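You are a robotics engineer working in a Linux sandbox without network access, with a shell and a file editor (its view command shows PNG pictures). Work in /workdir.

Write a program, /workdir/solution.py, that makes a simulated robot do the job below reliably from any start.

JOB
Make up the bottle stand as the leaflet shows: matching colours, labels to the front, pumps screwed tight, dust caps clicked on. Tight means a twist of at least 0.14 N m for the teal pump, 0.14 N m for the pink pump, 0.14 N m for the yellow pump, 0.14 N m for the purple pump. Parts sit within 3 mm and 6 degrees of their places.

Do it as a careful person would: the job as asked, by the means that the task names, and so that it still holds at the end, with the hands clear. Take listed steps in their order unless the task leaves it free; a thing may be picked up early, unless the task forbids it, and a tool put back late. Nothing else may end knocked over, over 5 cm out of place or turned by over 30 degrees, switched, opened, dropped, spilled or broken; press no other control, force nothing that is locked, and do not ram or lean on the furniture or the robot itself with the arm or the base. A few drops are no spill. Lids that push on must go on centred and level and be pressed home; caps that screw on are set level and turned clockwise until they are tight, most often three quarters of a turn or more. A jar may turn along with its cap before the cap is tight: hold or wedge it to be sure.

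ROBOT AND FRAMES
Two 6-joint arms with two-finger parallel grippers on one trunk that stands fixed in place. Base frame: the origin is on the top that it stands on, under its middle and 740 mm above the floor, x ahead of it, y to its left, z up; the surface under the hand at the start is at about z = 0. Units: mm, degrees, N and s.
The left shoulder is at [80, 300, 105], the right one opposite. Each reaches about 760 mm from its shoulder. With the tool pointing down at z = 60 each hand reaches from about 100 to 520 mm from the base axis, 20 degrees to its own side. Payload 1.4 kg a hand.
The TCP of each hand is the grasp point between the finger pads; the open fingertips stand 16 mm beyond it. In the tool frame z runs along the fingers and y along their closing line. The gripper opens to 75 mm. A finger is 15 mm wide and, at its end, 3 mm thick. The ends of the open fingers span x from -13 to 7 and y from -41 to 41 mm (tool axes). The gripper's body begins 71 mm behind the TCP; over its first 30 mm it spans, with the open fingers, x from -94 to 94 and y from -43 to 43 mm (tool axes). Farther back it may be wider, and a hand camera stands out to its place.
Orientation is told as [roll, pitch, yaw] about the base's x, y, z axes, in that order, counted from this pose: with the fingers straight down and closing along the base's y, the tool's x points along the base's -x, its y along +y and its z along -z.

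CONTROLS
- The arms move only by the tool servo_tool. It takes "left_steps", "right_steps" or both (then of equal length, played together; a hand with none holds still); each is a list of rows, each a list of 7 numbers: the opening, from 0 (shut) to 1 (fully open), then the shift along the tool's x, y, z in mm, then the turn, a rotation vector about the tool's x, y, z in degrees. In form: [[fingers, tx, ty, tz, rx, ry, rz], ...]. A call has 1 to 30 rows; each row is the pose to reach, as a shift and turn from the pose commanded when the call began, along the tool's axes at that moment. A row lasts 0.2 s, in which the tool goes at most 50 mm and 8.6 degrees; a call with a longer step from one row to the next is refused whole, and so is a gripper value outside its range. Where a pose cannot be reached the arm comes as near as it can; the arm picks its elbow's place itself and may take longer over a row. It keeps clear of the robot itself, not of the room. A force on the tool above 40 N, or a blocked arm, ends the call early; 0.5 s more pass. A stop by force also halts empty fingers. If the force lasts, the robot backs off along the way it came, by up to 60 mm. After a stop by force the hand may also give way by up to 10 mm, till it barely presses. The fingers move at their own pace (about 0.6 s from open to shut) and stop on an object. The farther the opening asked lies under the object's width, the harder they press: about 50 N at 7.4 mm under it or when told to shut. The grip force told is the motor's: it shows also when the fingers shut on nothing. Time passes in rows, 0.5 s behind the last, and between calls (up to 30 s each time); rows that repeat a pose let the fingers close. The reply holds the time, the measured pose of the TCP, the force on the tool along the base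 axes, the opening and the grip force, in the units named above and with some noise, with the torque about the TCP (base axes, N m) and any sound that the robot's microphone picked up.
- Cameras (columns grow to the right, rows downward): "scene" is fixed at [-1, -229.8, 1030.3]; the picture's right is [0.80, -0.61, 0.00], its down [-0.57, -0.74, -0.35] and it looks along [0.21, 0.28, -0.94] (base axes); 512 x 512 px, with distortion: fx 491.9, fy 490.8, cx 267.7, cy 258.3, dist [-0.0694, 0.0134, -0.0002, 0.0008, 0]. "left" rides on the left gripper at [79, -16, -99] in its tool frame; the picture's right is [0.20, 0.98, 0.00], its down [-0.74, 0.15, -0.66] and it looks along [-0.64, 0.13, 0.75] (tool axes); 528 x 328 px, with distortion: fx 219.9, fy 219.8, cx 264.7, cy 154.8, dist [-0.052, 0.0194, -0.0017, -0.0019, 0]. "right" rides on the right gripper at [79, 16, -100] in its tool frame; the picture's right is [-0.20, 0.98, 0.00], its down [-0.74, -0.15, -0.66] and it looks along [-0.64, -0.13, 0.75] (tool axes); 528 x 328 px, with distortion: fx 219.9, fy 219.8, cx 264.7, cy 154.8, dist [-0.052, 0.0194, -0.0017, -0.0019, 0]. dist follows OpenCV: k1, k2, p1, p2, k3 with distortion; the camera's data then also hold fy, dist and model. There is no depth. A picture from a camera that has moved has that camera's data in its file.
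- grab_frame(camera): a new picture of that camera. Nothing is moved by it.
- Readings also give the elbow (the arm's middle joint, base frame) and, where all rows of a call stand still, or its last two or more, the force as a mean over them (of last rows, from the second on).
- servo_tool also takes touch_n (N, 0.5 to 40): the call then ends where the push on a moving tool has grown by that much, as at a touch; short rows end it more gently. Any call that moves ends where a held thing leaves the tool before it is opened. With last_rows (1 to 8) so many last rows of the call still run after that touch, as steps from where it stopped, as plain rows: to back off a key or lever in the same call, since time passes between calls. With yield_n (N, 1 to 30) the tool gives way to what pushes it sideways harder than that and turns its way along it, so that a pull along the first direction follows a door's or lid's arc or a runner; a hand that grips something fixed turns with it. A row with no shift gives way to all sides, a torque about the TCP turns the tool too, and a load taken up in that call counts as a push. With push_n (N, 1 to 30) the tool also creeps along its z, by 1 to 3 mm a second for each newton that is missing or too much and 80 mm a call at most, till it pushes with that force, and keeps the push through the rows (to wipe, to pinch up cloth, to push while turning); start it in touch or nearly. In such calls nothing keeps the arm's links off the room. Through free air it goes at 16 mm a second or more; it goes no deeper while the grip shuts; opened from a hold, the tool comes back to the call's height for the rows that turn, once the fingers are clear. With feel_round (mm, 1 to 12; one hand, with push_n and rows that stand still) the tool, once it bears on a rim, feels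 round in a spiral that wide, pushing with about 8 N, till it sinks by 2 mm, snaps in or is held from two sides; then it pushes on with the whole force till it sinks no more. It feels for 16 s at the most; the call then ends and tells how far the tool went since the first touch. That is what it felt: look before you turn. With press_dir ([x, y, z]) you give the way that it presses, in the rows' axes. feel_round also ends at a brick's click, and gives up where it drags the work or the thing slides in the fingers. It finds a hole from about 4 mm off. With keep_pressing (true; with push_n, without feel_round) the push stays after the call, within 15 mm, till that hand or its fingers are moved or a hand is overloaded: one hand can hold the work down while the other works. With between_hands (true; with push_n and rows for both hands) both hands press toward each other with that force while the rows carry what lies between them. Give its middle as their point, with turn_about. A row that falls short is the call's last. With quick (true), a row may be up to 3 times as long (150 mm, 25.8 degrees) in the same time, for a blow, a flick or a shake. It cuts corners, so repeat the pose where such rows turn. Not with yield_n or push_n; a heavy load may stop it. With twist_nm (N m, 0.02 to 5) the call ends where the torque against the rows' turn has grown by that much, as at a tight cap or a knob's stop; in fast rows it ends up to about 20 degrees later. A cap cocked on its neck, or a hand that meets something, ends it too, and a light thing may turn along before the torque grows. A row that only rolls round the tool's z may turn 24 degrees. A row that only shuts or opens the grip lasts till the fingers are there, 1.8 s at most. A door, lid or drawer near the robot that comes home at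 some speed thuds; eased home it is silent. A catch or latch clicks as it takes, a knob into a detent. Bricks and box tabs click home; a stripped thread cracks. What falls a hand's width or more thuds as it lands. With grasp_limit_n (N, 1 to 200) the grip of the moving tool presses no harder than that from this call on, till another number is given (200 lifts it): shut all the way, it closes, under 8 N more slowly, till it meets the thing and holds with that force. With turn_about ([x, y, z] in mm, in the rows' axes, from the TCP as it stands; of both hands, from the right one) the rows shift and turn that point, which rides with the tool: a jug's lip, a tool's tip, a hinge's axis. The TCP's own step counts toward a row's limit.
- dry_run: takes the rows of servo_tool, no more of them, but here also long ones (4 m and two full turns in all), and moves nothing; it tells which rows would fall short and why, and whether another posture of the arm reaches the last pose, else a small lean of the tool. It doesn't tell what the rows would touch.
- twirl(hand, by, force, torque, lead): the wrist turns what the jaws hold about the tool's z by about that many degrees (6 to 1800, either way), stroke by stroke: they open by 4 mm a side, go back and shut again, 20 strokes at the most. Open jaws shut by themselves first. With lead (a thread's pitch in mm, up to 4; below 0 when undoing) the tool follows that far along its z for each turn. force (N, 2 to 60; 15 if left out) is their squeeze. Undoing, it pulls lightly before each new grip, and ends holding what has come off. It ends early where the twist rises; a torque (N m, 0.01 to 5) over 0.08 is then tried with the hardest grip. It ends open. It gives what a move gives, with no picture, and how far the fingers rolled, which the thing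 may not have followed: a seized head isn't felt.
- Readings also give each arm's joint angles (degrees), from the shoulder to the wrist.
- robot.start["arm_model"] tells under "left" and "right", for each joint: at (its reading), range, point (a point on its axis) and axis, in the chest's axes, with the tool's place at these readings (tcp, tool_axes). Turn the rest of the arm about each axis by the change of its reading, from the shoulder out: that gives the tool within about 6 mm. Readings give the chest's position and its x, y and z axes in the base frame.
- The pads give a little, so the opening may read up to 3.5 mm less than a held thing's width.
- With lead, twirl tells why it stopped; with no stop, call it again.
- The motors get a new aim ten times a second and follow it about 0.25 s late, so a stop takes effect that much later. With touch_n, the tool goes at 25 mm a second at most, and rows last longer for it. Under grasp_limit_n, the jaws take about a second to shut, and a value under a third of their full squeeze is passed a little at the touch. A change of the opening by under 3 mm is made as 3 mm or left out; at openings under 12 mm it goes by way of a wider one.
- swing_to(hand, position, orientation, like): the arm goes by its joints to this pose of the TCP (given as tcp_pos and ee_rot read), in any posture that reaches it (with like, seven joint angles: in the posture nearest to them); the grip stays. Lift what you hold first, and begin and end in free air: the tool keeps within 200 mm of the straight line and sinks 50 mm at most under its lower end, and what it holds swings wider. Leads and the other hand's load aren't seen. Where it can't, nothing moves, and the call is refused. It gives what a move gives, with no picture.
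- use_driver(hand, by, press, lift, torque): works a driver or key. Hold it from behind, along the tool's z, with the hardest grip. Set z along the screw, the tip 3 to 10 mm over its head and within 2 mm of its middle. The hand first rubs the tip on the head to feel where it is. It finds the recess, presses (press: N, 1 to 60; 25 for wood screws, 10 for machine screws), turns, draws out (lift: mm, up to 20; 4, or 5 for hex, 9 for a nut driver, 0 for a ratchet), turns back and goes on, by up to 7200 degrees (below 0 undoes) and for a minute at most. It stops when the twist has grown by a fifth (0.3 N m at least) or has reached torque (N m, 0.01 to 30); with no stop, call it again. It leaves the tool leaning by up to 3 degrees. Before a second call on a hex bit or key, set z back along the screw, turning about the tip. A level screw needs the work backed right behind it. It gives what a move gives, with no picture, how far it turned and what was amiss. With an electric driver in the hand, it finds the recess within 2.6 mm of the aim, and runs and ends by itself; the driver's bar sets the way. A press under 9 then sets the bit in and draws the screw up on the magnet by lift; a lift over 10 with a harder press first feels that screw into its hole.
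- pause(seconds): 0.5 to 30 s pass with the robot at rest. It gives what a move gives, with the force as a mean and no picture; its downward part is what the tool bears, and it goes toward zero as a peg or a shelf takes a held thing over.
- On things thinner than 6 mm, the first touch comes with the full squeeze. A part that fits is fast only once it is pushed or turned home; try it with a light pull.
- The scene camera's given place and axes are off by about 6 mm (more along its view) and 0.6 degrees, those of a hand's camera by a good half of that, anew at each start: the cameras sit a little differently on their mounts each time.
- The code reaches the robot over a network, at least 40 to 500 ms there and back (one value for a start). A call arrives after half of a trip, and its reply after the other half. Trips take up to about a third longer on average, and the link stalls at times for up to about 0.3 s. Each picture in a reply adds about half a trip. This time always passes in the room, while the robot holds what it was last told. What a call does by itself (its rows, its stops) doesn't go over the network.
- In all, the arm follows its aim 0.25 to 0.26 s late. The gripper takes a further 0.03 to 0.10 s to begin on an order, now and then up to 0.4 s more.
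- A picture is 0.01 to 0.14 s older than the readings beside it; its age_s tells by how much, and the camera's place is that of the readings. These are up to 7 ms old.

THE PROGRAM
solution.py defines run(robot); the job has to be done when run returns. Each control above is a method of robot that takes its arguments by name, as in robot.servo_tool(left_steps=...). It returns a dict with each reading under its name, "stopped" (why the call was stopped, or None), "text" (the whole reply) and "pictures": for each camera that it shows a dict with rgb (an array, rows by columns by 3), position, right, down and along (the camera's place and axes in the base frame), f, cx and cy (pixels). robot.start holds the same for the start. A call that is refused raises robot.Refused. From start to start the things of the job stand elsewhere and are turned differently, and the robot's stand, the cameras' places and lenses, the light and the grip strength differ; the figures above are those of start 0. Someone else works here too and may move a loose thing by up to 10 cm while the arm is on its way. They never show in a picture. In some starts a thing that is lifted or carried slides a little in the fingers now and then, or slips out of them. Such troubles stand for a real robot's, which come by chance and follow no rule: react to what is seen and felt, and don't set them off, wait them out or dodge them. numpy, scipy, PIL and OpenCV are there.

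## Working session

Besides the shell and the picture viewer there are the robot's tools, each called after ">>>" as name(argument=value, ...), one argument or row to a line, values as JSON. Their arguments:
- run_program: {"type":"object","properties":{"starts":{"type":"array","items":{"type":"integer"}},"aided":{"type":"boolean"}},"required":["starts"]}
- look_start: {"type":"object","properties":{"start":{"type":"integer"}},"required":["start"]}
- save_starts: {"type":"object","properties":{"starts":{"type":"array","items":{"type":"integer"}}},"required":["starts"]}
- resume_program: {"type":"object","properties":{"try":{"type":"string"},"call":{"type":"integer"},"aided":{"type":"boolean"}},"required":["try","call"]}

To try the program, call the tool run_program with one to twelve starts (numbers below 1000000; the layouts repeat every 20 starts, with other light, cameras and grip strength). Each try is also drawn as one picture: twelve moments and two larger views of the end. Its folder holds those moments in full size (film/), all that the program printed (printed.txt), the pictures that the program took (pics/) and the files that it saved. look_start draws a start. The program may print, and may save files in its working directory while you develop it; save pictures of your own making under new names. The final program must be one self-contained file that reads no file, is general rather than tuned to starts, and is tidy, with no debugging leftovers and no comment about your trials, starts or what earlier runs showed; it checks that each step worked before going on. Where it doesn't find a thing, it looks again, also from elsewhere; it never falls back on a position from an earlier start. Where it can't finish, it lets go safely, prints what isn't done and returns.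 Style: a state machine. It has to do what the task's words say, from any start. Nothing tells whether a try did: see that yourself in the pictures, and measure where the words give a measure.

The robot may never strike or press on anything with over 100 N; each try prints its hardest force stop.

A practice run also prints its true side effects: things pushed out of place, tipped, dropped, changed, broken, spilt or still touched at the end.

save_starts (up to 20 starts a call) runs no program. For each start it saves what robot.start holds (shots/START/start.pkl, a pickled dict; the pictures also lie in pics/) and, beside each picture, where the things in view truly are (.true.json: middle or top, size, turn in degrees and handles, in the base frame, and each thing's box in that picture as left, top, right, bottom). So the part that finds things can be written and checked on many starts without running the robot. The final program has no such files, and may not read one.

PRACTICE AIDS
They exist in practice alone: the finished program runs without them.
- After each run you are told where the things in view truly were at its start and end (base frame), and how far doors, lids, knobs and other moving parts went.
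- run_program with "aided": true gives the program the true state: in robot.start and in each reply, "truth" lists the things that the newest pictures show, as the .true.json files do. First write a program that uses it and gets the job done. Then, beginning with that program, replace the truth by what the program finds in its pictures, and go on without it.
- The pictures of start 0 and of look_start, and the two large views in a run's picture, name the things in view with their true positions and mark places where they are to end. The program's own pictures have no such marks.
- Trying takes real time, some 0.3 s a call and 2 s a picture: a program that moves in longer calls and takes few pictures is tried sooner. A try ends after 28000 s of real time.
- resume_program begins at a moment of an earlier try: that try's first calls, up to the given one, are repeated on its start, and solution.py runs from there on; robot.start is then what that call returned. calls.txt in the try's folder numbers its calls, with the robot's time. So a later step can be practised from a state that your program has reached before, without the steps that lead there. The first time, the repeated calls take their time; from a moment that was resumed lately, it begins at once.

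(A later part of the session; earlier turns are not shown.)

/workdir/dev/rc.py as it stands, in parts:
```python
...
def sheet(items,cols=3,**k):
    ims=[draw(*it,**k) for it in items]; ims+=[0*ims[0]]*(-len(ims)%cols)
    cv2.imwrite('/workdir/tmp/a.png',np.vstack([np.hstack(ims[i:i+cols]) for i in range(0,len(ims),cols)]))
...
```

```bash
cd /workdir; cat src/65_planning.py src/55_clearance.py src/25_shapes.py
```

```text
# ---------------------------------------------------------------------------
# Choosing an arm and a grasp
# ---------------------------------------------------------------------------

FINGER_GAP = 8.0                        # on each side of a part, before gripping and after letting go
HOVER = 16.0                            # under a carried part, before it is let down
LEANS = np.array([0, 8, 15, 22, 28, 34, 40, 46, 53, 60, 90, -10, -20, -30, -38, -46, -53, -60, -90])
RELAY_COST = 5.0
MOST_CANDIDATES = 150
STROKE_STEP = 7.0                       # degrees a row when screwing


@dataclass
class Plan:
    arm: Arm
    grasp: np.ndarray       # the tool in the part's frame
    goal: np.ndarray        # the part's pose at the end
    final: bool             # False if the part is only put down for another grasp


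def grasp_of(kind, lean, yaw=0.0):
    tips = tool_pose((0, 0, 0), 0, lean) @ shift(-PAD)
    dip = -apply(tips, [(x, 0, z) for z, xs, _ in FINGER_SECTIONS[:2] for x in xs])[:, 2].min()
    return standing((kind.tip_height + min(dip, 10)) * Z, yaw) @ tips


def spins_of(kind):
    """The turns that leave a part as it is."""
    return turn(2, np.arange(0, 360, 15 if kind.round else 360))


def approach(kind, tools):
    """The way up from each grasp, along the finger faces, that takes open fingers clear of a part."""
    closing = tools[..., :3, 1]
    return (kind.height - kind.tip_height + 14) * unit(Z - closing * closing[..., 2:])


def withdrawal(thing):
    """The way along which a part comes free of where it rests."""
    if thing.kind is PUMP and tilt_of(thing.pose) < 55:
        return (TUBE_LENGTH + 18) * thing.pose[:3, 2]
    return 40 * Z


def posture_cost(q, tools):
    """How awkward each run of postures is; inf if one is out of reach."""
    margin = joint_margin(q).min(-1)
    return (np.where(margin > 0, 2 * np.exp(-margin.clip(0) / 3), np.inf)
            + (q[..., 0, 5] / 130) ** 2 + ((180 - tilt_of(tools)) / 32) ** 2)


def strain(room, tools, ways):
    """How hard it is for an arm to be at each pose and to move off it along the ways given."""
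    offsets = np.stack([np.broadcast_to(share * way, (len(tools), 3))
                        for way in ways for share in (0, 0.15, 0.5, 1)], 1)
    q = room.arm.calibration.joints(shift(offsets) @ tools[:, None])
    cost = posture_cost(q, tools)
    able = np.flatnonzero(cost < 8)
    gaps = np.zeros(q.shape[:2])
    gaps[able] = room.clearance(q[able])
    cost[able] += (5 - room.elbow_room(q[able]).min(1)).clip(0) / 10
    return cost + np.where(gaps.min(1) > 1.5, 6 * np.exp(-gaps[:, 1:4].min(1).clip(0) / 4), np.inf)


def relay_poses(cell, thing):
    """Poses on free patches of the table in which a part could wait for another grasp."""
    spots = apply(cell.stand.pose, np.mgrid[-180:130:50, -385:390:70, 0:1].reshape(3, -1).T)
    spheres = np.c_[spots + 30 * Z, np.full(len(spots), 80)][:, None]
    spots = spots[Room.gap(spheres, cell.known(thing)) > 0]
    rests = list(thing.kind.fallen) if tilt_of(thing.pose) > 55 or thing.kind is PUMP else []
    if thing.kind is BOTTLE:
        rests = [rest @ turn(2, yaw) for rest in rests for yaw in range(0, 360, 90)]
        rests += list(turn(2, np.arange(0, 360, 30)))
    if thing.kind is CAP:
        rests += thing.kind.rests
    return (shift(spots)[:, None] @ np.array(rests)).reshape(-1, 4, 4)


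class Mover:
    """Weighs the ways to take a part to a goal. Its tables run by arm, grasp and spin."""

    def __init__(self, cell, thing):
        self.cell, self.thing, self.kind = cell, thing, thing.kind
        self.spins = spins_of(thing.kind)
        self.grasps = np.array([grasp_of(thing.kind, lean, yaw) for lean in LEANS
                                for yaw in range(0, 360, 360 if thing.kind.round else 90)])
        self.rooms = [cell.room(arm, thing.kind.width + 2 * FINGER_GAP, [thing]) for arm in cell.arms]

    def strains(self, where, way):
        tools = (where @ self.spins @ self.grasps[:, None]).reshape(-1, 4, 4)
        costs = [strain(room, tools, [approach(self.kind, tools), way]) for room in self.rooms]
        return np.reshape(costs, (len(self.rooms), len(self.grasps), len(self.spins)))

    def relays(self, taking, leaving):
        """The most promising poses to put the part down in, with their strains and the cost to go on."""
        rests = relay_poses(self.cell, self.thing)
        tools = rests[:, None, None] @ self.spins[::3] @ self.grasps[:, None]
        hand = placed(tools, self.rooms[0].spheres[::3])
        workable = (abs(tools[..., 2, 1]) < 0.1) & ((hand[..., 2] - hand[..., 3]).min(-1) > 2)
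        resting = np.stack([np.where(workable, posture_cost(arm.calibration.joints(
            raised(tools[..., None, :, :], [0, 60])), tools), np.inf).min(-1) for arm in self.cell.arms], 1)
        to_go = leaving.min(-1)
        for _ in range(3):
            onward = RELAY_COST + (resting + to_go).min((1, 2))
            to_go = np.minimum(to_go, (resting + onward[:, None, None]).min(0))
        detour = norm(rests[:, :3, 3] - self.thing.middle) / 1000
        for index in np.argsort(onward + detour + (resting + taking.min(-1)).min((1, 2)))[:30:3]:
            costs = self.strains(rests[index], 40 * Z)
            yield rests[index], costs, RELAY_COST + (costs.min(-1) + to_go).min()

    def allowed(self, arm, tool):
        self.cell.park(self.cell.other(arm))
        return arm.allows(tool) and arm.allows(shift(approach(self.kind, tool)) @ tool)

    def plan(self, goal, drop):
        """The first move of the easiest way to let the part down by `drop` into its goal."""
        taking = self.strains(self.thing.pose, withdrawal(self.thing))
        ends = [(goal, self.strains(goal, (drop + HOVER) * Z), 0.0)]
        for _ in range(MOST_CANDIDATES):
            if len(ends) == 1 and (taking.min(-1) + ends[0][1].min(-1)).min() > RELAY_COST + 2:
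                ends += self.relays(taking, ends[0][1])
            totals = np.array([taking.min(-1) + leaving.min(-1) + onward for _, leaving, onward in ends])
            if not np.isfinite(totals.min()):
                break
            end, side, index = np.unravel_index(totals.argmin(), totals.shape)
            arm, grasp, (where, leaving, _) = self.cell.arms[side], self.grasps[index], ends[end]
            first, last = taking[side, index].argmin(), leaving[side, index].argmin()
            if not self.allowed(arm, self.thing.pose @ self.spins[first] @ grasp):
                taking[side, index, first] = np.inf
            elif not self.allowed(arm, where @ self.spins[last] @ grasp):
                leaving[side, index, last] = np.inf
            else:
                trace("plan", self.thing.name, arm.side, LEANS[index * len(LEANS) // len(self.grasps)], totals.min(), end)
                return Plan(arm, self.spins[first] @ grasp, where @ self.spins[last - first], end == 0)
        raise Setback(f"no grasp takes the {self.thing.name} to its place")


@dataclass
class Stance:
    """How a hand works on a part in the stand: with `point` on the part's axis, and leaning."""
    arm: Arm
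    point: np.ndarray
    lean: float
    yaws: np.ndarray        # clockwise through its stroke

    def hand(self, place, yaws=None):
        yaws = self.yaws[len(self.yaws) // 2] if yaws is None else yaws
        return tool_pose(place, yaws, self.lean) @ shift(-self.point)

    def hover(self, place):
        return self.arm.eased(self.hand(place))


def plan_stance(cell, thing, place, point, opening, leans, longest):
    """The easiest stance at a place on a thing, with a stroke of up to `longest` degrees."""
    options = []
    for arm, lean in itertools.product(cell.arms, leans):
        away = place - arm.foot[:3, 3]
        yaws = bearing(away) + np.arange(126, -127, -STROKE_STEP)
        hands = Stance(arm, point, lean, yaws).hand(place, yaws)
        cost = strain(cell.room(arm, opening, [thing]), hands, [12 * Z]) + norm(away) / 100
        for first, last in itertools.combinations_with_replacement(range(len(yaws)), 2):
            span, worst = yaws[first] - yaws[last], cost[first:last + 1].max()
            if min(longest, 21) <= span <= longest and np.isfinite(worst):
                options.append((worst - span / 30, Stance(arm, point, lean, yaws[first:last + 1])))
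    if not options:
        raise Setback(f"no hand can work on the {thing.name}")
    return min(options, key=lambda option: option[0])[1]


# ---------------------------------------------------------------------------
# Clearance and paths
# ---------------------------------------------------------------------------

TRAVEL_CLEARANCE = 22.0


def hand_spheres(opening, mount):
    """Spheres (x, y, z, radius) in the tool frame that cover the fingers, the palm and the camera."""
    levels = [-section[0] for section in FINGER_SECTIONS]
    sizes = np.array([[*xs, *ys] for _, xs, ys in FINGER_SECTIONS])
    spheres = [(x, y, -85, 22) for x in (-74, -42, -10) for y in (-28, 0, 28)]
    for z in (14.3, 9, 3, -5, -14, -25, -38, -54):
        back, front, inner, outer = (np.interp(-z, levels, size) for size in sizes.T)
        radius = (outer - inner) / 2
        spheres += [(x, side * (opening / 2 + inner + radius), z, radius) for side in (1, -1)
                    for x in np.linspace(back + radius, front - radius, 3 if z > 0 else 4)]
    spheres += [(*apply(mount, (x, y, -11)), 18) for x in (-12, 12) for y in (-10, 10)]
    spheres += [(-44, 0, -130, 42), (15, 0, -125, 20), (50, 0, -125, 20)]
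    return np.array(spheres, float)


def load_spheres(thing):
    """Spheres in a part's own frame that cover it."""
    if thing.kind is BOTTLE:
        return np.array([(x, y, z, 6) for x in (-15, 0, 15) for y in (-15, 0, 15)
                         for z in (6, 25, 45, 65)] + [(0, 0, 78, 11)], float)
    if thing.kind is PUMP:
        return np.array([(0, 0, z, 2) for z in np.linspace(2 - TUBE_LENGTH, 0, 8)]
                        + [(0, 0, 13.7, 13.7), (0, 0, 38, 10)])
    return np.array([(0, 0, 13.7, 13.7), (0, 0, 20, 13.7)])


def placed(frame, spheres):
    centres = apply(frame, spheres[:, :3])
    return np.concatenate([centres, np.broadcast_to(spheres[:, 3:], centres.shape[:-1] + (1,))], -1)


def link_spheres(arm, q):
    """Spheres that cover the arm from the shoulder to the wrist."""
    shoulder, elbow, pitch, _, _ = arm_frames(q)
    links = [(shoulder, [(*UPPER_ARM * share, 50) for share in (0.45, 0.72, 1)]),
             (elbow, [(-60, 0, z, 42) for z in (60, 120, 180)]),
             (pitch, [(0, 0, 0, 50), (0, 0, -WRIST_LINK, 42), (55, 0, -WRIST_LINK, 42)])]
    return np.concatenate([placed(arm.foot @ frame, np.array(spheres, float))
                           for frame, spheres in links], -2)


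class Room:
    """What one arm, with a given opening and load, has to keep clear of."""

    MAST = [cylinder(DARK, 60, 0, 150, edged=False), box(DARK, (-40, 30), (-110, 110), (150, 900), edged=False)]
    FOOT = [cylinder(DARK, 34, 0, 70, edged=False), cylinder(DARK, 42, 70, 135, edged=False)]
    FOOT_ZONE = [cylinder(DARK, 55, 0, 135, edged=False), box(DARK, (-50, 50), (-115, 115), (0, 65), edged=False)]
    UPPER_ARM_ZONE = [cylinder(DARK, 36, 0, UPPER_ARM[2], edged=False)]

    def __init__(self, arm, other, bodies, opening, load=None, hold=None):
        self.arm = arm
        self.spheres = hand_spheres(opening, arm.calibration.mount)
        if load is not None:
            self.spheres = np.vstack([self.spheres, placed(hold, load_spheres(load))])
        self.bodies = [*bodies, Body(self.MAST, np.eye(4)), Body(self.FOOT_ZONE, other.foot)]
        self.other = np.vstack([link_spheres(other, other.home), placed(other.calibration.tool(other.home), np.array(
            [(-10, 0, -15, 55), (-44, 0, -85, 75), (70, 0, -110, 55)], float))])

    @staticmethod
    def gap(spheres, bodies):
        nearest = np.full(spheres.shape[:-2], 100.0)
        for body in bodies:
            local = apply(inverse(body.pose), spheres[..., :3])
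            for solid in body.solids:
                near = norm(local - solid.centre) < solid.radius + spheres[..., 3] + 30
                gaps = np.full(near.shape, 100.0)
                gaps[near] = solid.distance(local[near]) - spheres[near][:, 3]
                nearest = np.minimum(nearest, gaps.min(-1))
        return nearest

    def clearance(self, q):
        """The least gap to anything, for each row of joints."""
        hand = placed(self.arm.calibration.tool(q), self.spheres)
        whole = np.concatenate([hand, link_spheres(self.arm, q)], -2)
        to_other = norm(whole[..., None, :3] - self.other[:, :3]) - whole[..., 3:] - self.other[:, 3]
        return np.min([self.gap(whole, self.bodies), to_other.min((-1, -2)) - 15,
                       self.gap(hand, [Body(self.FOOT, self.arm.calibration.base)]),
                       (whole[..., 2] - whole[..., 3]).min(-1)], 0)

    def elbow_room(self, q):
        """The gap left before the robot would rather keep the hand off its own arm."""
        shoulder, *_, tool = arm_frames(q)
        zones = [Body(self.FOOT_ZONE, np.eye(4)), Body(self.UPPER_ARM_ZONE, shoulder)]
        unfolded = np.minimum(143, 193 - 0.8 * q[..., 3]) - q[..., 2]
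        return np.minimum(self.gap(placed(tool, self.spheres), zones), 4 * unfolded)

    def free(self, q):
        return (self.clearance(q) > TRAVEL_CLEARANCE) & (self.elbow_room(q) > 5)

    def length(self, a, b):
        return norm((a - b) * [5, 5, 5, 4, 3, 2])

    def passable(self, a, b):
        """Whether a straight joint move stays clear; it may leave and reach narrow places."""
        length = self.length(a, b)
        shares = np.linspace(0, 1, int(length / 14) + 2)

        def keeps(gaps, wanted):
            needed = np.minimum(gaps[0] + 0.08 * length * shares, gaps[-1] + 0.08 * length * (1 - shares))
            return (gaps >= np.minimum(needed, wanted) - 4).all()

        path = a + shares[:, None] * (b - a)
        return keeps(self.elbow_room(path), 4) and keeps(self.clearance(path), TRAVEL_CLEARANCE)

    def stopovers(self, q):
        """Clear poses above and behind the one given, the nearest first."""
        tool, foot = self.arm.calibration.tool(q), self.arm.foot[:3, 3]
        heading = turn(2, bearing(tool[:3, 3] - foot))
        poses = [shift(tool[:3, 3] + apply(heading, (-back, aside, up))) @ heading @ turn(1, -lean)
                 @ inverse(heading) @ pose(tool[:3, :3])
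                 for up in (0, 25, 55, 90, 130) for back in (-50, 0, 50, 110)
                 for aside in (-50, 0, 50) for lean in (0, 12, 25)]
        joints = self.arm.calibration.joints(np.array(poses))
        joints = joints[joint_margin(joints) > 0]
        joints = joints[self.free(joints)]
        order = np.argsort(self.length(joints, q))
        return [q, *joints[order[np.unique(np.linspace(0, len(order) - 1, min(len(order), 14)).astype(int))]]]

    def route(self, start, goal):
        """Waypoints of a clear way, or None."""
        if self.passable(start, goal):
            return [goal]
        outs = [q for q in self.stopovers(start) if self.passable(start, q)]
        ins = [q for q in self.stopovers(goal) if self.passable(q, goal)]
        ways = sorted(itertools.product(outs, ins), key=lambda way: self.length(
            np.array([start, *way]), np.array([*way, goal])).sum())
        return next(([a, b, goal] for a, b in ways if self.passable(a, b)), None)


@functools.lru_cache(maxsize=64)
def hand_solids(opening):
    """The fingers and the palm in the tool frame."""
    solids = [box(DARK, (-94, 14), (-50, 50), (-101, -60), edged=False)]
    for side, level in itertools.product((1, -1), range(3)):
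        corners = [[xs[i], side * (opening / 2 + ys[j]), z] for i in (0, 1) for j in (0, 1)
                   for z, xs, ys in FINGER_SECTIONS[level:level + 2]]
        solids.append(block(DARK, corners, edged=level < 2, spacing=2.9))
    return solids


PAD = np.array([-2.5, 0.0, 8.0])        # middle of the finger pads in the tool frame
NAIL = np.array([5.5, 0.0, 16.0])       # the lowest edge of fingers that lean ahead
FINGER_SECTIONS = [(16.0, (-6.0, 5.5), (0.0, 3.2)), (-2.3, (-21.9, 3.9), (0.2, 6.15)),
                   (-40.0, (-56.5, 7.0), (2.8, 17.8)), (-62.0, (-94.0, 12.0), (3.0, 28.0))]


POCKET_PITCH, POCKET_HALF, STAND_TOP = 68.0, 21.3, 34.0


def stand_solids():
    """The stand about the middle of its pocket row; the colour tabs lie toward -x."""
    half, heights, style = POCKET_HALF, (2.0, STAND_TOP), {"rounding": 2.15}
    middles = [(1.5 - colour) * POCKET_PITCH for colour in SET_COLOURS]
    walls = np.sort([-140.8, 140.8] + [y + end for y in middles for end in (-half, half)])
    return ([box(WHITE, xs, walls[[0, -1]], heights, **style) for xs in ((-60.7, -half), (half, 45.7))]
            + [box(WHITE, (-half, half), ys, heights, **style) for ys in walls.reshape(-1, 2)]
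            + [box(DARK, (-22, 22), (-130, 130), (0, 28), edged=False)]
            + [box(colour, (-52.05, -32.05), (y - 20, y + 20), (33, 34.2), painted=Z, spacing=2.9)
               for colour, y in zip(SET_COLOURS, middles)])


BOTTLE_HEIGHT, PUMP_HEIGHT, TUBE_LENGTH, CAP_HEIGHT, HOLDER_TOP = 86.0, 47.0, 62.0, 33.2, 76.0


def bottle_solids(colour):
    """A bottle about the middle of its foot; the label faces -x."""
    mouth = cylinder(DARK, 6.1, BOTTLE_HEIGHT - 1, BOTTLE_HEIGHT + 0.1)
    mouth.edges = [rim(6.1, BOTTLE_HEIGHT, Z, painted=True)]
    return [box(colour, (-20, 20), (-20, 20), (0.3, 70.7), rounding=3.0),
            cylinder(colour, 10.2, 70.7, BOTTLE_HEIGHT, rounding=0.5), mouth,
            box(WHITE, (-20.1, -19), (-16.15, 16.15), (28.1, 65.1), painted=-X, spacing=3.3)]


def pump_solids(colour):
    """A pump about the lower end of its collar."""
    return [cylinder(colour, 13.7, 0, 17.8, rounding=0.5),
            cylinder(colour, 11.8, 17.8, 24, rounding=0.5),
            cylinder(colour, 7, 24, 28, edged=False),
            cylinder(WHITE, 8.2, 32.4, PUMP_HEIGHT, rounding=1.0)]


def tube_solid():
    """The dip tube under a pump; it shows well only from near by."""
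    tube = cylinder(WHITE, 2.1, -TUBE_LENGTH, 0)
    tube.edges = [rim(2.1, -TUBE_LENGTH, -Z, 1.5), Flanks(2.1, np.linspace(4 - TUBE_LENGTH, -4, 14))]
    return tube


def cap_solids(colour):
    """A dust cap about the middle of its open end."""
    return [cylinder(colour, 13.7, 0.5, CAP_HEIGHT)]


def holder_solids():
    """The pump holder: a board on two legs with feet."""
    solids = [box(WOOD, (-115.4, 115.4), (-25.2, 25.2), (66, HOLDER_TOP), rounding=1.0)]
    for end in (-110.3, 110.3):
        solids += [box(WOOD, (end - 5, end + 5), (-25.2, 25.2), (6, 66), rounding=1.0),
                   box(WOOD, (end - 10.6, end + 10.6), (-45, 45), (0, 6), rounding=1.0)]
    return solids


def leaflet_solids():
    """The leaflet on its easel, about the middle of its front lower edge; it leans toward +x."""
    corners = [[xs[end], y, z] for end in (0, 1) for y in (-210, 210)
               for z, xs in ((0, (0, 150)), (265, (140, 150)))]
    return [block(WHITE, corners, painted=unit(np.array([-265.0, 0, 140])), spacing=9.0)]
```

```bash
cd /workdir; cat src/10_geometry.py src/20_solids.py; cat dev/pre.py dev/build.sh dev/rc.py dev/ed.py dev/msg.sh; ls dev runs
```

```text
import enum
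import functools
import itertools
from dataclasses import dataclass, field

import cv2
import numpy as np
from scipy.optimize import least_squares
from scipy.spatial import ConvexHull
from scipy.spatial.transform import Rotation

# ---------------------------------------------------------------------------
# Poses (4 x 4 matrices, mm and degrees; most helpers also take stacks of them)
# ---------------------------------------------------------------------------

X, Y, Z = np.eye(3)


def pose(rotation=np.eye(3), position=(0, 0, 0)):
    rotation, position = np.asarray(rotation, float), np.asarray(position, float)
    result = np.zeros(np.broadcast_shapes(rotation.shape[:-2], position.shape[:-1]) + (4, 4))
    result[..., :3, :3], result[..., :3, 3], result[..., 3, 3] = rotation, position, 1
    return result


def shift(vector):
    return pose(position=vector)


def turn(axis, degrees):
    """A turn about the x, y or z axis (0, 1, 2)."""
    angle = np.radians(degrees)
    result = np.zeros(np.shape(angle) + (4, 4)) + np.eye(4)
    a, b = (axis + 1) % 3, (axis + 2) % 3
    result[..., a, a] = result[..., b, b] = np.cos(angle)
    result[..., b, a] = np.sin(angle)
    result[..., a, b] = -np.sin(angle)
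    return result


def from_vector(vector):
    """The pose for a shift followed by a rotation vector."""
    vector = np.array(vector, float)
    return pose(Rotation.from_rotvec(vector[..., 3:], degrees=True).as_matrix(), vector[..., :3])


def to_vector(frame):
    turned = Rotation.from_matrix(frame[..., :3, :3].copy()).as_rotvec(degrees=True)
    return np.concatenate([frame[..., :3, 3], turned], -1)


def inverse(frame):
    back = np.swapaxes(frame[..., :3, :3], -1, -2)
    return pose(back, -(back @ frame[..., :3, 3:])[..., 0])


def apply(frame, points):
    points = np.asarray(points, float)
    if points.ndim == 1:
        return frame[..., :3, :3] @ points + frame[..., :3, 3]
    return points @ np.swapaxes(frame[..., :3, :3], -1, -2) + frame[..., None, :3, 3]


def norm(vector):
    return np.linalg.norm(vector, axis=-1)


def unit(vector):
    return vector / (norm(vector)[..., None] + 1e-12)


def dot(a, b):
    return (a * b).sum(-1)


def wrap(degrees, period=360):
    return (degrees + period / 2) % period - period / 2


def bearing(vector):
    return np.degrees(np.arctan2(vector[..., 1], vector[..., 0]))


def angle_between(a, b):
    return np.degrees(np.arccos(np.clip(dot(unit(a), unit(b)), -1, 1)))


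def tilt_of(frame):
    return angle_between(frame[..., :3, 2], Z)


def standing(position, yaw=0.0):
    return shift(position) @ turn(2, yaw)


def levelled(frame, height=0.0):
    return standing([*frame[:2, 3], height], bearing(frame[:3, 0]))


def raised(frame, heights):
    return shift(np.multiply.outer(heights, Z)) @ frame


# ---------------------------------------------------------------------------
# Arm kinematics. Joints: base, shoulder, elbow, wrist pitch, wrist swing, roll
# ---------------------------------------------------------------------------

DOWN = pose(np.diag([-1.0, 1.0, -1.0]))
SHOULDER = np.array([20.0, 0.0, 105.0])      # from the foot of the base axis
UPPER_ARM = np.array([0.0, 0.0, 264.0])
FOREARM = np.array([-60.0, 0.0, 245.0])
WRIST_LINK = 74.1
WRIST_TO_TCP = np.array([44.0, 0.0, 166.3])
JOINT_LOW = np.array([-145.0, -88.0, 2.0, -88.0, -88.0, -118.0])
JOINT_HIGH = np.array([145.0, 118.0, 175.0, 88.0, 88.0, 118.0])
ELBOW_STRAIGHT = np.degrees(np.arctan2(-FOREARM[0], FOREARM[2]))


def tool_pose(position, yaw, lean):
    """Fingers down, heading `yaw`, their tips swung ahead by `lean` about the closing line."""
    return standing(position, yaw) @ turn(1, -np.asarray(lean, float)) @ DOWN


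def arm_frames(q):
    """Frames of the shoulder, elbow, pitch joint, wrist and tool, from the foot of the arm."""
    shoulder = turn(2, q[..., 0]) @ shift(SHOULDER) @ turn(1, q[..., 1])
    elbow = shoulder @ shift(UPPER_ARM) @ turn(1, q[..., 2])
    pitch = elbow @ shift(FOREARM) @ turn(1, q[..., 3] - 180)
    wrist = pitch @ shift(-WRIST_LINK * Z) @ turn(0, q[..., 4])
    return shoulder, elbow, pitch, wrist, wrist @ turn(2, q[..., 5]) @ DOWN @ shift(WRIST_TO_TCP)


def arm_joints(tool):
    """Joint angles for a tool pose; out of reach, the elbow comes out straight."""
    wrist = apply(tool, -WRIST_TO_TCP)
    base = bearing(wrist)
    local = turn(2, -base) @ tool @ DOWN
    pitch = np.arctan2(local[..., 0, 2], local[..., 2, 2])
    swing = -np.arcsin(np.clip(local[..., 1, 2], -1, 1))
    roll = np.arctan2(local[..., 1, 0], local[..., 1, 1])
    out = norm(wrist[..., :2]) + WRIST_LINK * np.sin(pitch) - SHOULDER[0]
    up = wrist[..., 2] + WRIST_LINK * np.cos(pitch) - SHOULDER[2]
    a, b = norm(UPPER_ARM), norm(FOREARM)
    bend = np.arccos(np.clip((out ** 2 + up ** 2 - a * a - b * b) / (2 * a * b), -1, 1))
    shoulder = np.degrees(np.arctan2(out, up) - np.arctan2(b * np.sin(bend), a + b * np.cos(bend)))
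    elbow = np.degrees(bend) + ELBOW_STRAIGHT
    return np.stack([base, shoulder, elbow, np.degrees(pitch) + 180 - shoulder - elbow,
                     np.degrees(swing), np.degrees(roll)], -1)


def joint_margin(q):
    """Degrees left to the nearest joint end or to a nearly straight elbow."""
    ends = np.minimum(q - JOINT_LOW, JOINT_HIGH - q).min(-1)
    return np.minimum(ends, (q[..., 2] - ELBOW_STRAIGHT - 12) / 2)


def gravity_torque(q):
    """Rough torque (N m) of the arm's own weight on each joint."""
    shoulder, elbow, pitch, wrist, tool = arm_frames(q)
    weights = [(14.0, apply(shoulder, UPPER_ARM / 2)), (10.0, apply(elbow, FOREARM / 2)),
               (4.5, pitch[..., :3, 3]), (4.0, wrist[..., :3, 3]),
               (7.0, apply(tool, [-40, 0, -100]))]
    torque = np.zeros(q.shape)
    for index, (frame, axis) in enumerate([(shoulder, 1), (elbow, 1), (pitch, 1), (wrist, 0)]):
        moment = sum(weight * (at - frame[..., :3, 3]) for weight, at in weights[index:]) / 1000
        torque[..., index + 1] = (moment[..., 0] * frame[..., 1, axis]
                                  - moment[..., 1] * frame[..., 0, axis])
    return torque


# ---------------------------------------------------------------------------
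# Shapes: convex solids that serve for seeing, hiding and clearance alike
# ---------------------------------------------------------------------------

TEAL, PINK, YELLOW, PURPLE, WHITE, GREY, DARK, WOOD, TABLE = range(9)
SET_COLOURS = {TEAL: "teal", PINK: "pink", YELLOW: "yellow", PURPLE: "purple"}


@dataclass
class Edges:
    """Samples along edges, each between a face and a side, rounded by `radius`."""
    points: np.ndarray
    face: np.ndarray
    side: np.ndarray
    radius: float = 0.0
    painted: bool = False       # shows wherever its face does, not only on the outline

    def seen_from(self, eye):
        """Points and outward directions of the samples that show as a border."""
        sight = unit(eye - self.points)
        face, side = dot(sight, self.face), dot(sight, self.side)
        if self.painted:
            return self.points[face > 0.15], self.side[face > 0.15]
        outward = unit(abs(side)[:, None] * self.face + abs(face)[:, None] * self.side)
        points = self.points + self.radius * (outward - self.face - self.side)
        return points[face * side < 0], outward[face * side < 0]


@dataclass
class Flanks:
    """The two sides of a cylinder about the z axis."""
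    radius: float
    heights: np.ndarray

    def seen_from(self, eye):
        spread = np.arccos(min(self.radius / (norm(eye[:2]) + 1e-9), 1.0))
        angles = np.arctan2(eye[1], eye[0]) + np.repeat([spread, -spread], len(self.heights))
        outward = np.stack([np.cos(angles), np.sin(angles), 0 * angles], 1)
        return self.radius * outward + np.tile(self.heights, 2)[:, None] * Z, outward


class Solid:
    """A convex solid of one colour, with the edges by which it is located."""

    def __init__(self, colour, corners, edges=()):
        self.colour, self.corners, self.edges = colour, np.asarray(corners, float), list(edges)
        planes = np.unique(ConvexHull(self.corners).equations.round(5), axis=0)
        self.normals, self.offsets = planes[:, :3], planes[:, 3]
        self.centre = self.corners.mean(0)
        self.radius = norm(self.corners - self.centre).max()

    def distance(self, points):
        """A lower bound of the distance to the solid, negative inside."""
        return (points @ self.normals.T + self.offsets).max(-1)

    def depth(self, eye, rays):
        """How far each ray runs before it meets the solid."""
        slope = self.normals @ rays.T
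        with np.errstate(divide="ignore", invalid="ignore"):
            run = -(self.normals @ eye + self.offsets)[:, None] / slope
        enter = np.where(slope < 0, run, -np.inf).max(0)
        leave = np.where(slope >= 0, run, np.inf).min(0)
        return np.where((enter < leave) & (enter > 0), enter, np.inf)


@dataclass(eq=False)
class Body:
    solids: list
    pose: np.ndarray


def block(colour, corners, edged=True, rounding=0.0, painted=None, spacing=4.1):
    """A six-sided solid from its corners in x, y, z order; `painted` is the face of a decal."""
    corners = np.array(corners, float)
    grid = corners.reshape(2, 2, 2, 3)
    normals = {}
    for axis, end in itertools.product(range(3), range(2)):
        face = grid.take(end, axis)
        normal = unit(np.cross(face[1, 1] - face[0, 0], face[1, 0] - face[0, 1]))
        normals[axis, end] = normal * np.sign(normal @ (face.mean((0, 1)) - corners.mean(0)))
    samples = []
    for first, second in itertools.permutations(normals, 2):
        wanted = first < second if painted is None else normals[first] @ painted > 0.9
        if wanted and first[0] != second[0]:
            ends = dict([first, second])
            start, stop = grid[tuple(ends.get(axis, slice(None)) for axis in range(3))]
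            for point in np.linspace(start, stop, int(norm(stop - start) / spacing) + 3)[1:-1]:
                samples.append([point, normals[first], normals[second]])
    edges = [Edges(*np.swapaxes(samples, 0, 1), rounding, painted is not None)] if edged else []
    return Solid(colour, corners, edges)


def box(colour, xs, ys, zs, **style):
    return block(colour, list(itertools.product(xs, ys, zs)), **style)


def ring(count):
    angles = np.arange(count) * 2 * np.pi / count
    return np.stack([np.cos(angles), np.sin(angles), 0 * angles], 1)


def rim(radius, height, face, rounding=0.0, painted=False):
    side = ring(36)
    return Edges(radius * side + height * Z, np.tile(face, (36, 1)), side, rounding, painted)


def cylinder(colour, radius, low, high, edged=True, rounding=0.0):
    corners = np.vstack([radius * ring(16) + height * Z for height in (low, high)])
    edges = [rim(radius, low, -Z, rounding), rim(radius, high, Z, rounding),
             Flanks(radius, np.linspace(low, high, int((high - low) / 2) + 3)[1:-1])]
    return Solid(colour, corners, edges if edged else [])


import pickle, time, traceback, os
np.set_printoptions(precision=2,suppress=True,linewidth=200)
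TRACE=[]; REC=[None]
def trace(*a):
    TRACE.append('%d '%len(REC[0].log)+' '.join('%.2f'%x if isinstance(x,float) else ' '.join(str(x).split()) for x in a))
_print=print
SAID=[]
def print(*a):
    trace('##',*a); SAID.append(1)
    if len(SAID)<5 or 'made up' in a[0] or 'Error' in a[0]: _print(len(REC[0].log),a[0][-700:] if 'Error' in a[0] else a[0][:130])
class Recorder:
    def __init__(s,robot): s.r=robot; s.start=robot.start; s.Refused=robot.Refused; s.log=[]; REC[0]=s
    def __getattr__(s,n):
        def f(**k):
            r=getattr(s.r,n)(**k); s.log.append((n,k,r))
            odd=[l for l in r['text'].split('\n') if n=='servo_tool' and not l.startswith(('left','right','chest','time','stops so'))]
            if odd: trace('!!',odd)
            return r
        return f
    def save(s): pickle.dump((s.start,s.log),open('log.pkl','wb')); open('trace.txt','w').write('\n'.join(TRACE)+'\n')
def main(robot): Job(robot).run()
def run(robot):
    rec=Recorder(robot)
    try: main(rec)
    except Exception: print(traceback.format_exc()[-700:])
    rec.save()
#!/bin/bash
# build.sh: the real program (trace lines dropped); build.sh dev [extra.py]: with recorder and trace
cd /workdir
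if [ -n "$1" ]; then shift; cat src/[0-8]*.py dev/pre.py "$@" > solution.py; else cat src/*.py | grep -v 'trace(' > solution.py; fi
python -c "import ast;ast.parse(open('/workdir/solution.py').read())"
# cache of the looks of a run: python rc.py RUN...; load with shots(RUN)
import sys,pickle,os
from mock import *
def make(d):
    from rp import replay
    M,j,shots=replay(d,10**6); log=j.robot.log; out={}
    for i,(v,things) in shots.items():
        ld=v.robot_parts[1] if len(v.robot_parts)>1 else None
        out[i]=dict(pic=log[i-1][2]['pictures'][v.arm.side],side=v.arm.side,pose=v.pose,tool=v.tool,q=v.q,truth=log[i-1][2].get('truth'),opening=[r[v.arm.side+'_opening'] for n,k,r in log[:i] if n=='servo_tool'][-1],
            things=[(t.kind.name,t.colour,t.pose,t.clues) for t in things],load=None if ld is None else (len(ld.solids),ld.solids[0].colour,ld.pose))
    pickle.dump(out,open(f'/workdir/tmp/shots_{d}.pkl','wb'))
def mk(name,colour,P,clues=None):
    kind,sol={'stand':(STAND,lambda c:stand_solids()),'leaflet':(LEAFLET,lambda c:leaflet_solids()),'pump holder':(HOLDER,lambda c:holder_solids()),'bottle':(BOTTLE,bottle_solids),'pump':(PUMP,pump_solids),'dust cap':(CAP,cap_solids)}[name]
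    t=Thing(sol(colour),P,kind,colour); t.lost=False
    if clues is not None: t.clues=clues.copy()
    return t
_C={}
def shots(d):
    if d not in _C:
        f=f'/workdir/tmp/shots_{d}.pkl'
        if not os.path.exists(f): make(d)
        _C.clear(); _C[d]=pickle.load(open(f,'rb'))
    return _C[d]
def shot(d,i):
    s=shots(d)[i]; v=View(s['pic']); v.pose=s['pose']; v.tool=s['tool']; v.robot_parts=[Body(hand_solids(round(s['opening'])),s['tool'])]; v.truth=s['truth']; v.q=s['q']; v.side=s['side']
    v.load=None
    if s['load']:
        n,c,P=s['load']; v.load=Body({1:cap_solids(c),4:bottle_solids(c),5:pump_solids(c)+[tube_solid()]}[n],P)
    return v,[mk(*t) for t in s['things']]
def draw(d,i,s=1,box_=None,snap=2):
    v,things=shot(d,i); return show(v,things+[v.load]*bool(v.load),s=s,box_=box_,flip=True,snap=snap)
def sheet(items,cols=3,**k):
    ims=[draw(*it,**k) for it in items]; ims+=[0*ims[0]]*(-len(ims)%cols)
    cv2.imwrite('/workdir/tmp/a.png',np.vstack([np.hstack(ims[i:i+cols]) for i in range(0,len(ims),cols)]))
if __name__=='__main__':
    for d in sys.argv[1:]: make(d)
def edit(p,*pairs):
    p='/workdir/src/'+p; s=open(p).read()
    for a,b in pairs:
        assert s.count(a)==1,(p,a[:60],s.count(a)); s=s.replace(a,b)
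    open(p,'w').write(s)
def span(p,a,b,new):
    """replace from a up to (not including) b"""
    p='/workdir/src/'+p; s=open(p).read(); assert s.count(a)==1,(a,s.count(a)); i=s.index(a); j=s.index(b,i+1) if b else len(s)
    open(p,'w').write(s[:i]+new+s[j:])
#!/bin/bash
# msg.sh PREFIX: compact messages of the runs
for d in /workdir/runs/$1*; do echo -n "$(basename $d): "; grep '##' $d/trace.txt | sed -E 's/ ## / /; s/ the / /g; s/dust //g; s/; commanded pose.*//' | awk '{k=$0; sub(/^[0-9]+ /,"",k); if(k==l){n++}else{if(n)printf " x%d",n+1; printf " | %s",substr($0,1,110); n=0}; l=k} END{print ""}' | cut -c1-${2:-700}; done
dev:
all.sh
base.py
build.sh
cache.py
cal1.py
cal2.py
cal3.py
calib.py
col1.py
crop.py
e1.py
e10.py
e11.py
e12.py
e13.py
e2.py
e3.py
e4.py
e5.py
e6.py
e7.py
e8.py
e9.py
ed.py
fit_finger.py
fit_parts.py
fit_stand.py
lib.py
mock.py
mont.py
msg.sh
pre.py
rc.py
rp.py
shapefit.py
sk.py
sync.py
t1.py
t10.py
t11.py
t12.py
t13.py
t14.py
t15.py
t16.py
t17.py
t18.py
t19.py
t2.py
t20.py
t21.py
t22.py
t23.py
t24.py
t25.py
t26.py
t27.py
t3.py
t4.py
t5.py
t6.py
t7.py
t8.py
t9.py
tl.py
vis0.py
vis1.py

runs:
002_start0
003_start0
003_start12
003_start5
003_start9
004_start20
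005_start0
005_start5
006_start0
007_start0
007_start13
007_start4
008_start5
009_start5
010_start5
011_start5
012_start5
013_start5
014_start5
015_start20
015_start21
015_start22
015_start23
015_start24
015_start25
015_start26
015_start27
015_start28
015_start29
016_start30
016_start31
016_start32
016_start33
016_start34
016_start35
016_start36
016_start37
016_start38
016_start39
017_start20
017_start25
018_start20
018_start25
019_start25
020_start20
020_start21
020_start22
021_start40
021_start41
021_start46
021_start48
021_start50
021_start54
```

```bash
cd /workdir; cat dev/mock.py dev/rp.py dev/tl.py dev/lib.py dev/all.sh dev/t13.py; nproc; free -g; df -h /workdir
```

```text
from lib import *
TR=pickle.load(open('/workdir/tmp/truth.pkl','rb'))
CID={v:k for k,v in SET_COLOURS.items()}
def true_things(T):
    out=[]
    for t in T:
        n=t['name']; P=standing(t['centre'][:2]+[0],t['yaw']+90); c=CID.get(n.split()[0])
        if 'leaflet' in n: out.append(Thing(leaflet_solids(),P@shift(-96*X),LEAFLET,WHITE))
        elif 'stand' in n: out.append(Thing(stand_solids(),P@shift(7.7*X),Kind('stand',[],[]),WHITE))
        elif 'holder' in n: out.append(Thing(holder_solids(),P@turn(2,-90),HOLDER,WOOD))
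        elif 'bottle' in n: out.append(Thing(bottle_solids(c),P,BOTTLE,c))
        elif 'pump' in n: out.append(Thing(pump_solids(c),P@shift(76*Z),PUMP,c))
        elif 'cap' in n: out.append(Thing(cap_solids(GREY),P,CAP,GREY))
    return out
RGB=np.array([(40,130,125),(220,120,140),(215,175,50),(95,65,150),(215,212,205),(135,148,158),(45,45,45),(150,110,70),(92,112,140)],float)
class Mock:
    class Refused(Exception): pass
    def __init__(s,n):
        s.start=pickle.load(open(f'/workdir/shots/{n}/start.pkl','rb')); s.things=true_things(TR[n]); rng=np.random.default_rng(n); s.calls=0; s.pics=0; s.t=0
        s.cmd={};s.cal={};s.given={};s.open={}
        for side in ('left','right'):
            a=Arm(s,side); s.cmd[side]=a.as_read(a.q); s.given[side]=a.calibration.mount; s.open[side]=75.
            c=a.calibration; c.values[:6]+=rng.normal(0,[.5,.5,.5,2.5,1.5,2.5]); c.values[13:16]+=rng.normal(0,[8,3,2]); c.mount=c.mount@from_vector(rng.normal(0,[3,3,3,.2,.2,.2])); s.cal[side]=c
    def tool(s,side): c=s.cal[side]; return c.tool(arm_joints(inverse(c.foot)@s.cmd[side]))
    def reply(s,stopped=None):
        r=dict(stopped=stopped,text='',time_s=s.t); s.calls+=1
        for side,T in s.cmd.items():
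            r.update({side+'_tcp_pos':T[:3,3],side+'_ee_rot':Rotation.from_matrix((T@DOWN)[:3,:3]).as_euler('xyz',degrees=True),side+'_opening':s.open[side],side+'_ft_force':[0,0,0],side+'_torque':[0,0,0]})
        return r
    def servo_tool(s,**k):
        for side in s.cmd:
            rows=k.get(side+'_steps')
            if rows:
                assert len(rows)<=30; R=np.array(rows); d=np.diff(np.vstack([0*R[0],R]),axis=0); assert norm(d[:,1:4]).max()<50
                Ts=from_vector(np.vstack([0*R[0],R])[:,1:]); assert norm(to_vector(inverse(Ts[:-1])@Ts[1:])[:,3:]).max()<8.6
                s.cmd[side]=s.cmd[side]@from_vector(rows[-1][1:]); s.open[side]=75*rows[-1][0]; s.t+=.7+.2*len(rows)
        return s.reply()
    def grab_frame(s,camera):
        p=dict(s.start['pictures'][camera]); v=View(p); s.pics+=1
        if camera!='scene':
            G=s.cmd[camera]@s.given[camera]; p.update(right=G[:3,0],down=G[:3,1],along=G[:3,2],position=G[:3,3]); v.pose=s.tool(camera)@s.cal[camera].mount
        px=np.moveaxis(np.mgrid[:v.size[1],:v.size[0]],0,-1)[...,::-1].reshape(-1,2).astype(float)
        d,c,o=v.cast(px,s.things+[Body(hand_solids(round(s.open[a])),s.tool(a)) for a in s.cmd])
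        p['rgb']=RGB[c].reshape(v.image.shape).astype(np.uint8); return dict(pictures={camera:p})
class Replay:
    class Refused(Exception): pass
    def __init__(s,d): s.start,s.log=pickle.load(open(glob.glob(f'/workdir/runs/{d}/log.pkl')[0],'rb')); s.i=0
    def __getattr__(s,n):
        def f(**k):
            if s.i>=len(s.log): raise EOFError('end of log')
            m,kk,r=s.log[s.i]; s.i+=1
            if m!=n: raise EOFError(f'call {s.i}: {n} instead of {m}')
            return r
        return f
def compare(c,true):
    S=[t for t in true if t.kind.name=='stand'][0]; W=S.pose@inverse(c.stand.pose); out=[]
    for t in c.things:
        U=[u for u in true if u.name==t.name]
        if t.pose is None: out.append(t.name+' MISSING'+str(len(U))); continue
        if not U: out.append(t.name+' EXTRA'); continue
        P=W@t.pose; u=min(U,key=lambda u:norm(u.pose[:3,3]-P[:3,3])); e=norm(u.pose[:3,3]-P[:3,3]); a=0 if t.kind.round else wrap(bearing(P[:3,0])-bearing(u.pose[:3,0]),180 if t.kind is HOLDER else 360)
        out.append('%.0f'%e+('' if t.kind.round else '/%.0f'%a))
    return 'anchor %.0f/%.1f '%(norm(S.pose[:3,3]-c.stand.pose[:3,3]),bearing(W[:3,0]))+' '.join(out)
if __name__=='__main__':
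    for n in sys.argv[1:]:
        r=Mock(int(n)); c=Cell(r); t=time.time(); c.survey(); print(n,compare(c,r.things),[len(a.calibration.sightings) for a in c.arms],r.calls,r.pics,round(time.time()-t))
def surveyed(n):
    d=pickle.load(open(f'/workdir/tmp/sv{n}.pkl','rb'))
    class R: start=d['start']
    r=R(); c=Cell(r); c.stand.pose=d['stand']; c.stand.lost=False; views=[]
    for a,k in zip(c.arms,d['cal']): a.calibration.__dict__.update(k)
    for p,side,q,slack in d['views']:
        a=c.arms[side=='right']; a.q,a.slack=q,slack; r.grab_frame=lambda camera:dict(pictures={camera:p}); views.append(HandView(a))
    true=true_things(d['truth']); S=[t for t in true if t.kind.name=='stand'][0]; W=c.stand.pose@inverse(S.pose)
    for t in true: t.pose=W@t.pose
    for a in c.arms: a.q=a.command=a.home
    c.surveyed=True
    return c,views,true
# replay a run with the program that made it; hook(job,state,n) is called before each state
import sys,glob,pickle,re
sys.path.insert(0,'/workdir/dev')
from mock import Replay,show,mont,classimg,np,cv2
def replay(d,until,patch=None):
    src=open(glob.glob(f'/workdir/runs/{d}/solution.py')[0]).read(); src=src[:src.index('import pickle, time')] if 'import pickle, time' in src else src
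    import types; M=types.ModuleType('sol'); sys.modules['sol']=M; M.trace=lambda *a:None; M.print=lambda *a:None
    exec(patch(src) if patch else src,M.__dict__); r=Replay(d); r.log=r.log[:until]; j=M.Job(r); shots={}
    look=M.Cell.look
    def spy(c,arm,*a,**k):
        v=look(c,arm,*a,**k); shots[r.i]=(v,[t.at(t.pose.copy()) for t in c.known()]); return v
    M.Cell.look=spy
    try: j.run()
    except EOFError as e: print(e)
    return M,j,shots
def draw(shot,s=2,box_=None,snap=2):
    v,things=shot; parts=v.robot_parts; v.robot_parts=parts[:1]; im=show(v,things+parts[1:],s=s,box_=box_,flip=True,snap=snap); v.robot_parts=parts; return im
import pickle,sys,glob
# tl.py run from to words...: true states in the log
start,log=pickle.load(open(glob.glob(f'/workdir/runs/{sys.argv[1]}/log.pkl')[0],'rb')); last=None
for i,(n,k,r) in enumerate(log,1):
    if int(sys.argv[2])<=i<=int(sys.argv[3]) and n=='grab_frame':
        s=[(t['name'].split()[-1],*t['centre'],t['yaw'],t['tilt']) for t in r.get('truth',[]) if all(w in t['name'] for w in sys.argv[4:])]
        if s!=last: print(i,k['camera'][0],str(s).replace('.0','').replace("'",'').replace(',',''))
        last=s
import glob,pickle,sys,time,json
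for _f in sorted(glob.glob('/workdir/src/[0-8]*.py')): exec(compile(open(_f).read(),_f,'exec'))
def trace(*a): pass
sys.path.insert(0,'/workdir/dev')
from mont import mont
np.set_printoptions(precision=2,suppress=True,linewidth=200)
def show(view,bodies,others=(),s=2,box_=None,snap=2,flip=False):
    im=cv2.resize((view.image[...,::-1]*255).clip(0,255).astype(np.uint8),None,fx=s,fy=s,interpolation=cv2.INTER_CUBIC); allp=[]
    for b in bodies:
        o=Outline(view,b,[x for x in list(bodies)+list(others) if x is not b]); P=o.pixels.copy(); allp.append(P)
        if snap:
            o.snap(snap)
            for u in o.pixels[o.found]: cv2.circle(im,tuple(((u+.5)*s-.5).round().astype(int).tolist()),1,(0,255,0),-1)
        for u in P: cv2.circle(im,tuple(((u+.5)*s-.5).round().astype(int).tolist()),1,(0,0,255),-1)
    if box_ is not None:
        if np.ndim(box_)==0:
            P=np.vstack(allp); c=(P.mean(0) if len(P) else view.size/2); c=np.clip(c,box_,view.size-box_); box_=[c[0]-box_,c[1]-box_,c[0]+box_,c[1]+box_]
        x0,y0,x1,y1=(int(v*s) for v in box_); im=im[y0:y1,x0:x1]
    return im[::-1,::-1].copy() if flip else im
PAL={TEAL:(128,128,0),PINK:(160,120,255),YELLOW:(0,220,255),PURPLE:(200,50,130),WHITE:(255,255,255),GREY:(0,200,0),DARK:(50,50,50),WOOD:(30,80,150),TABLE:(200,120,60)}
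def classimg(view):
    im=np.zeros(view.image.shape,np.uint8)
    for c in (TABLE,DARK,WHITE,GREY,WOOD,TEAL,PINK,YELLOW,PURPLE): im[view.colours[c]>127]=PAL[c]
    return im
#!/bin/bash
export OMP_NUM_THREADS=1; cd /workdir; (python $1 0 1 2 3 4 5 6 7 8 9 > tmp/o1 2>&1 &  python $1 10 11 12 13 14 15 16 17 18 19 > tmp/o2 2>&1; wait); cat tmp/o1 tmp/o2
from mock import *
for n in map(int,sys.argv[1:]):
    c,views,true=surveyed(n); t=time.time(); c.find_things(views,c.things)
    print(n,compare(c,true)[12:],'|',' '.join('%.0f'%(100*getattr(x,'score',0)) for x in c.things),'|',np.array([b.clues[0]-b.clues[1:].max() for b in c.bottles]).round(1),round(time.time()-t),flush=True)
2
               total        used        free      shared  buff/cache   available
Mem:               3           0           2           0           0           3
Swap:              0           0           0
Filesystem      Size  Used Avail Use% Mounted on
/dev/vda        252G  5.4G   76G   7% /
```

View /workdir/start0/pics/000_scene.png

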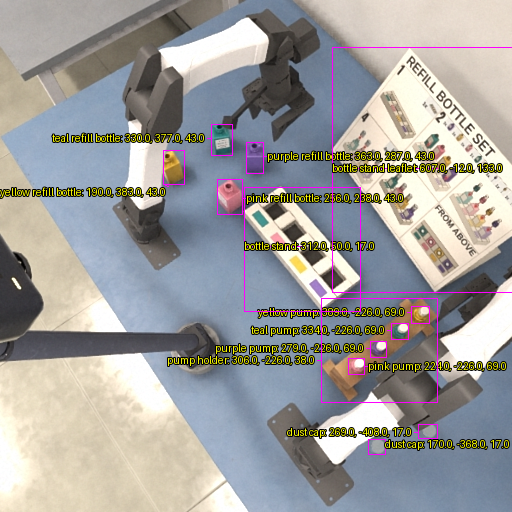

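```bash
cd /workdir/dev; grep -H 'confirm dust' ../runs/021_*/trace.txt | sed 's/.*start//; s/.trace.txt:/ /; s/confirm dust cap//; s/\[0. 0. 0. 0.\]//' | cut -c1-70; cat t27.py
```

```text
40 702  0.67 [ 2.7 0.68 0.05 0. -0. -0. ] 
40 751  0.71 [ 0.17 2.22 0.12 -0. -0. 6.9 ] 
40 799  0.81 [-1.48 0.63 -0.02 0. -0. -0.23] 
40 847  0.71 [-0.15 0.02 0.01 -0. 0. -2.48] 
41 636  0.43 [ 0.63 3.1 0.08 0. -0. 2.56] 
41 653  0.00 [0. 0. 0. 0. 0. 0.] 
41 671  0.66 [ 0.78 0.9 0.06 -0. -0. 1.03] 
41 736  0.68 [-1.07 0.36 -0. 0. -0. 0.48] 
41 802  0.37 [ 2.24 4.72 0.06 -0. -0. 4.19] 
41 819  0.00 [0. 0. 0. 0. 0. 0.] 
41 841  0.00 [0. 0. 0. 0. 0. 0.] 
41 859  0.00 [0. 0. 0. 0. 0. 0.] 
41 882  0.00 [0. 0. 0. 0. 0. 0.] 
41 898  0.43 [ 3.26 3.39 0.08 -0. -0. 0.92] 
46 705  0.77 [ 0.78 0.84 0.01 0. 0. -1.5 ] 
46 753  0.71 [0.34 1.16 0. 0. 0. 4.29] 
46 797  0.81 [ 2.29 0.52 0. -0. 0. 2.74] 
46 956  0.76 [ 0.48 -1.03 0. -0. 0. 1.11] 
46 1042  0.82 [-5.61 13.09 -0.01 -0. 0. 4.88] 
46 1050  0.75 [ 0.29 0.02 0. -0. 0. 0.76] 
48 631  0.79 [ 1.39 0.92 0. 0. -0. -0.95] 
48 680  0.78 [ 1.08 -0.33 0. 0. -0. 0.58] 
48 722  0.77 [ 0.64 0.98 -0.01 0. -0. -0.07] 
48 770  0.78 [ 0.6 2.82 -0.01 0. -0. -1.18] 
50 700  0.72 [ 0.28 1.21 -0. 0. -0. -0.74] 
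50 751  0.79 [ 0.07 1.07 -0.02 0. -0. -0.8 ] 
50 798  0.81 [ 0.75 -0.2 0. -0. 0. -0.07] 
50 843  0.62 [ 2.92 6.71 0.06 0. 0. -3.62] 
50 853  0.65 [ 0.62 -1.5 -0.04 0. 0. -4.03] 
54 583  0.75 [ 0.25 0.53 -0.01 0. 0. 1.23] 
54 630  0.83 [-1.27 0.42 -0.07 -0. -0. -0.25] 
54 676  0.41 [-0.05 0.43 -0. -0. 0. -0.01] 
54 690  0.09 [ 4.61 -5.11 0.01 0. 0. 0.01] 
54 706  0.87 [-1.04 0.11 0.22 -1.05 0.08 -3.94] 
from rc import *
from rp import replay
d=sys.argv[1]; M,j,sh=replay(d,int(sys.argv[2])); c=j.cell.arms[1].calibration
pickle.dump([a.calibration.__dict__ for a in j.cell.arms],open(f'../tmp/cal_{d}.pkl','wb'))
print(d,len(c.sightings),c.values)
for i in map(int,sys.argv[3:]):
    q=shots(d)[i]['q']; S=c.values+np.linalg.cholesky(c.covariance).T; print(i,q.round(),norm((c.tool(q,0.,S)[:,:3,3]-c.tool(q)[:3,3]).T))
Q=np.array([s[0] for s in c.sightings]); print(Q.min(0).round(),Q.max(0).round())
```

```bash
cd /workdir/dev; cat > t28.py <<'E'
from rc import *
sheet([('021_start41',636),('021_start41',802),('021_start41',898),('021_start41',653),('021_start54',676),('021_start54',690),('021_start50',843),('021_start50',668),('021_start46',1042)],snap=0)
E
python t28.py
```

```text
(no output)
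```

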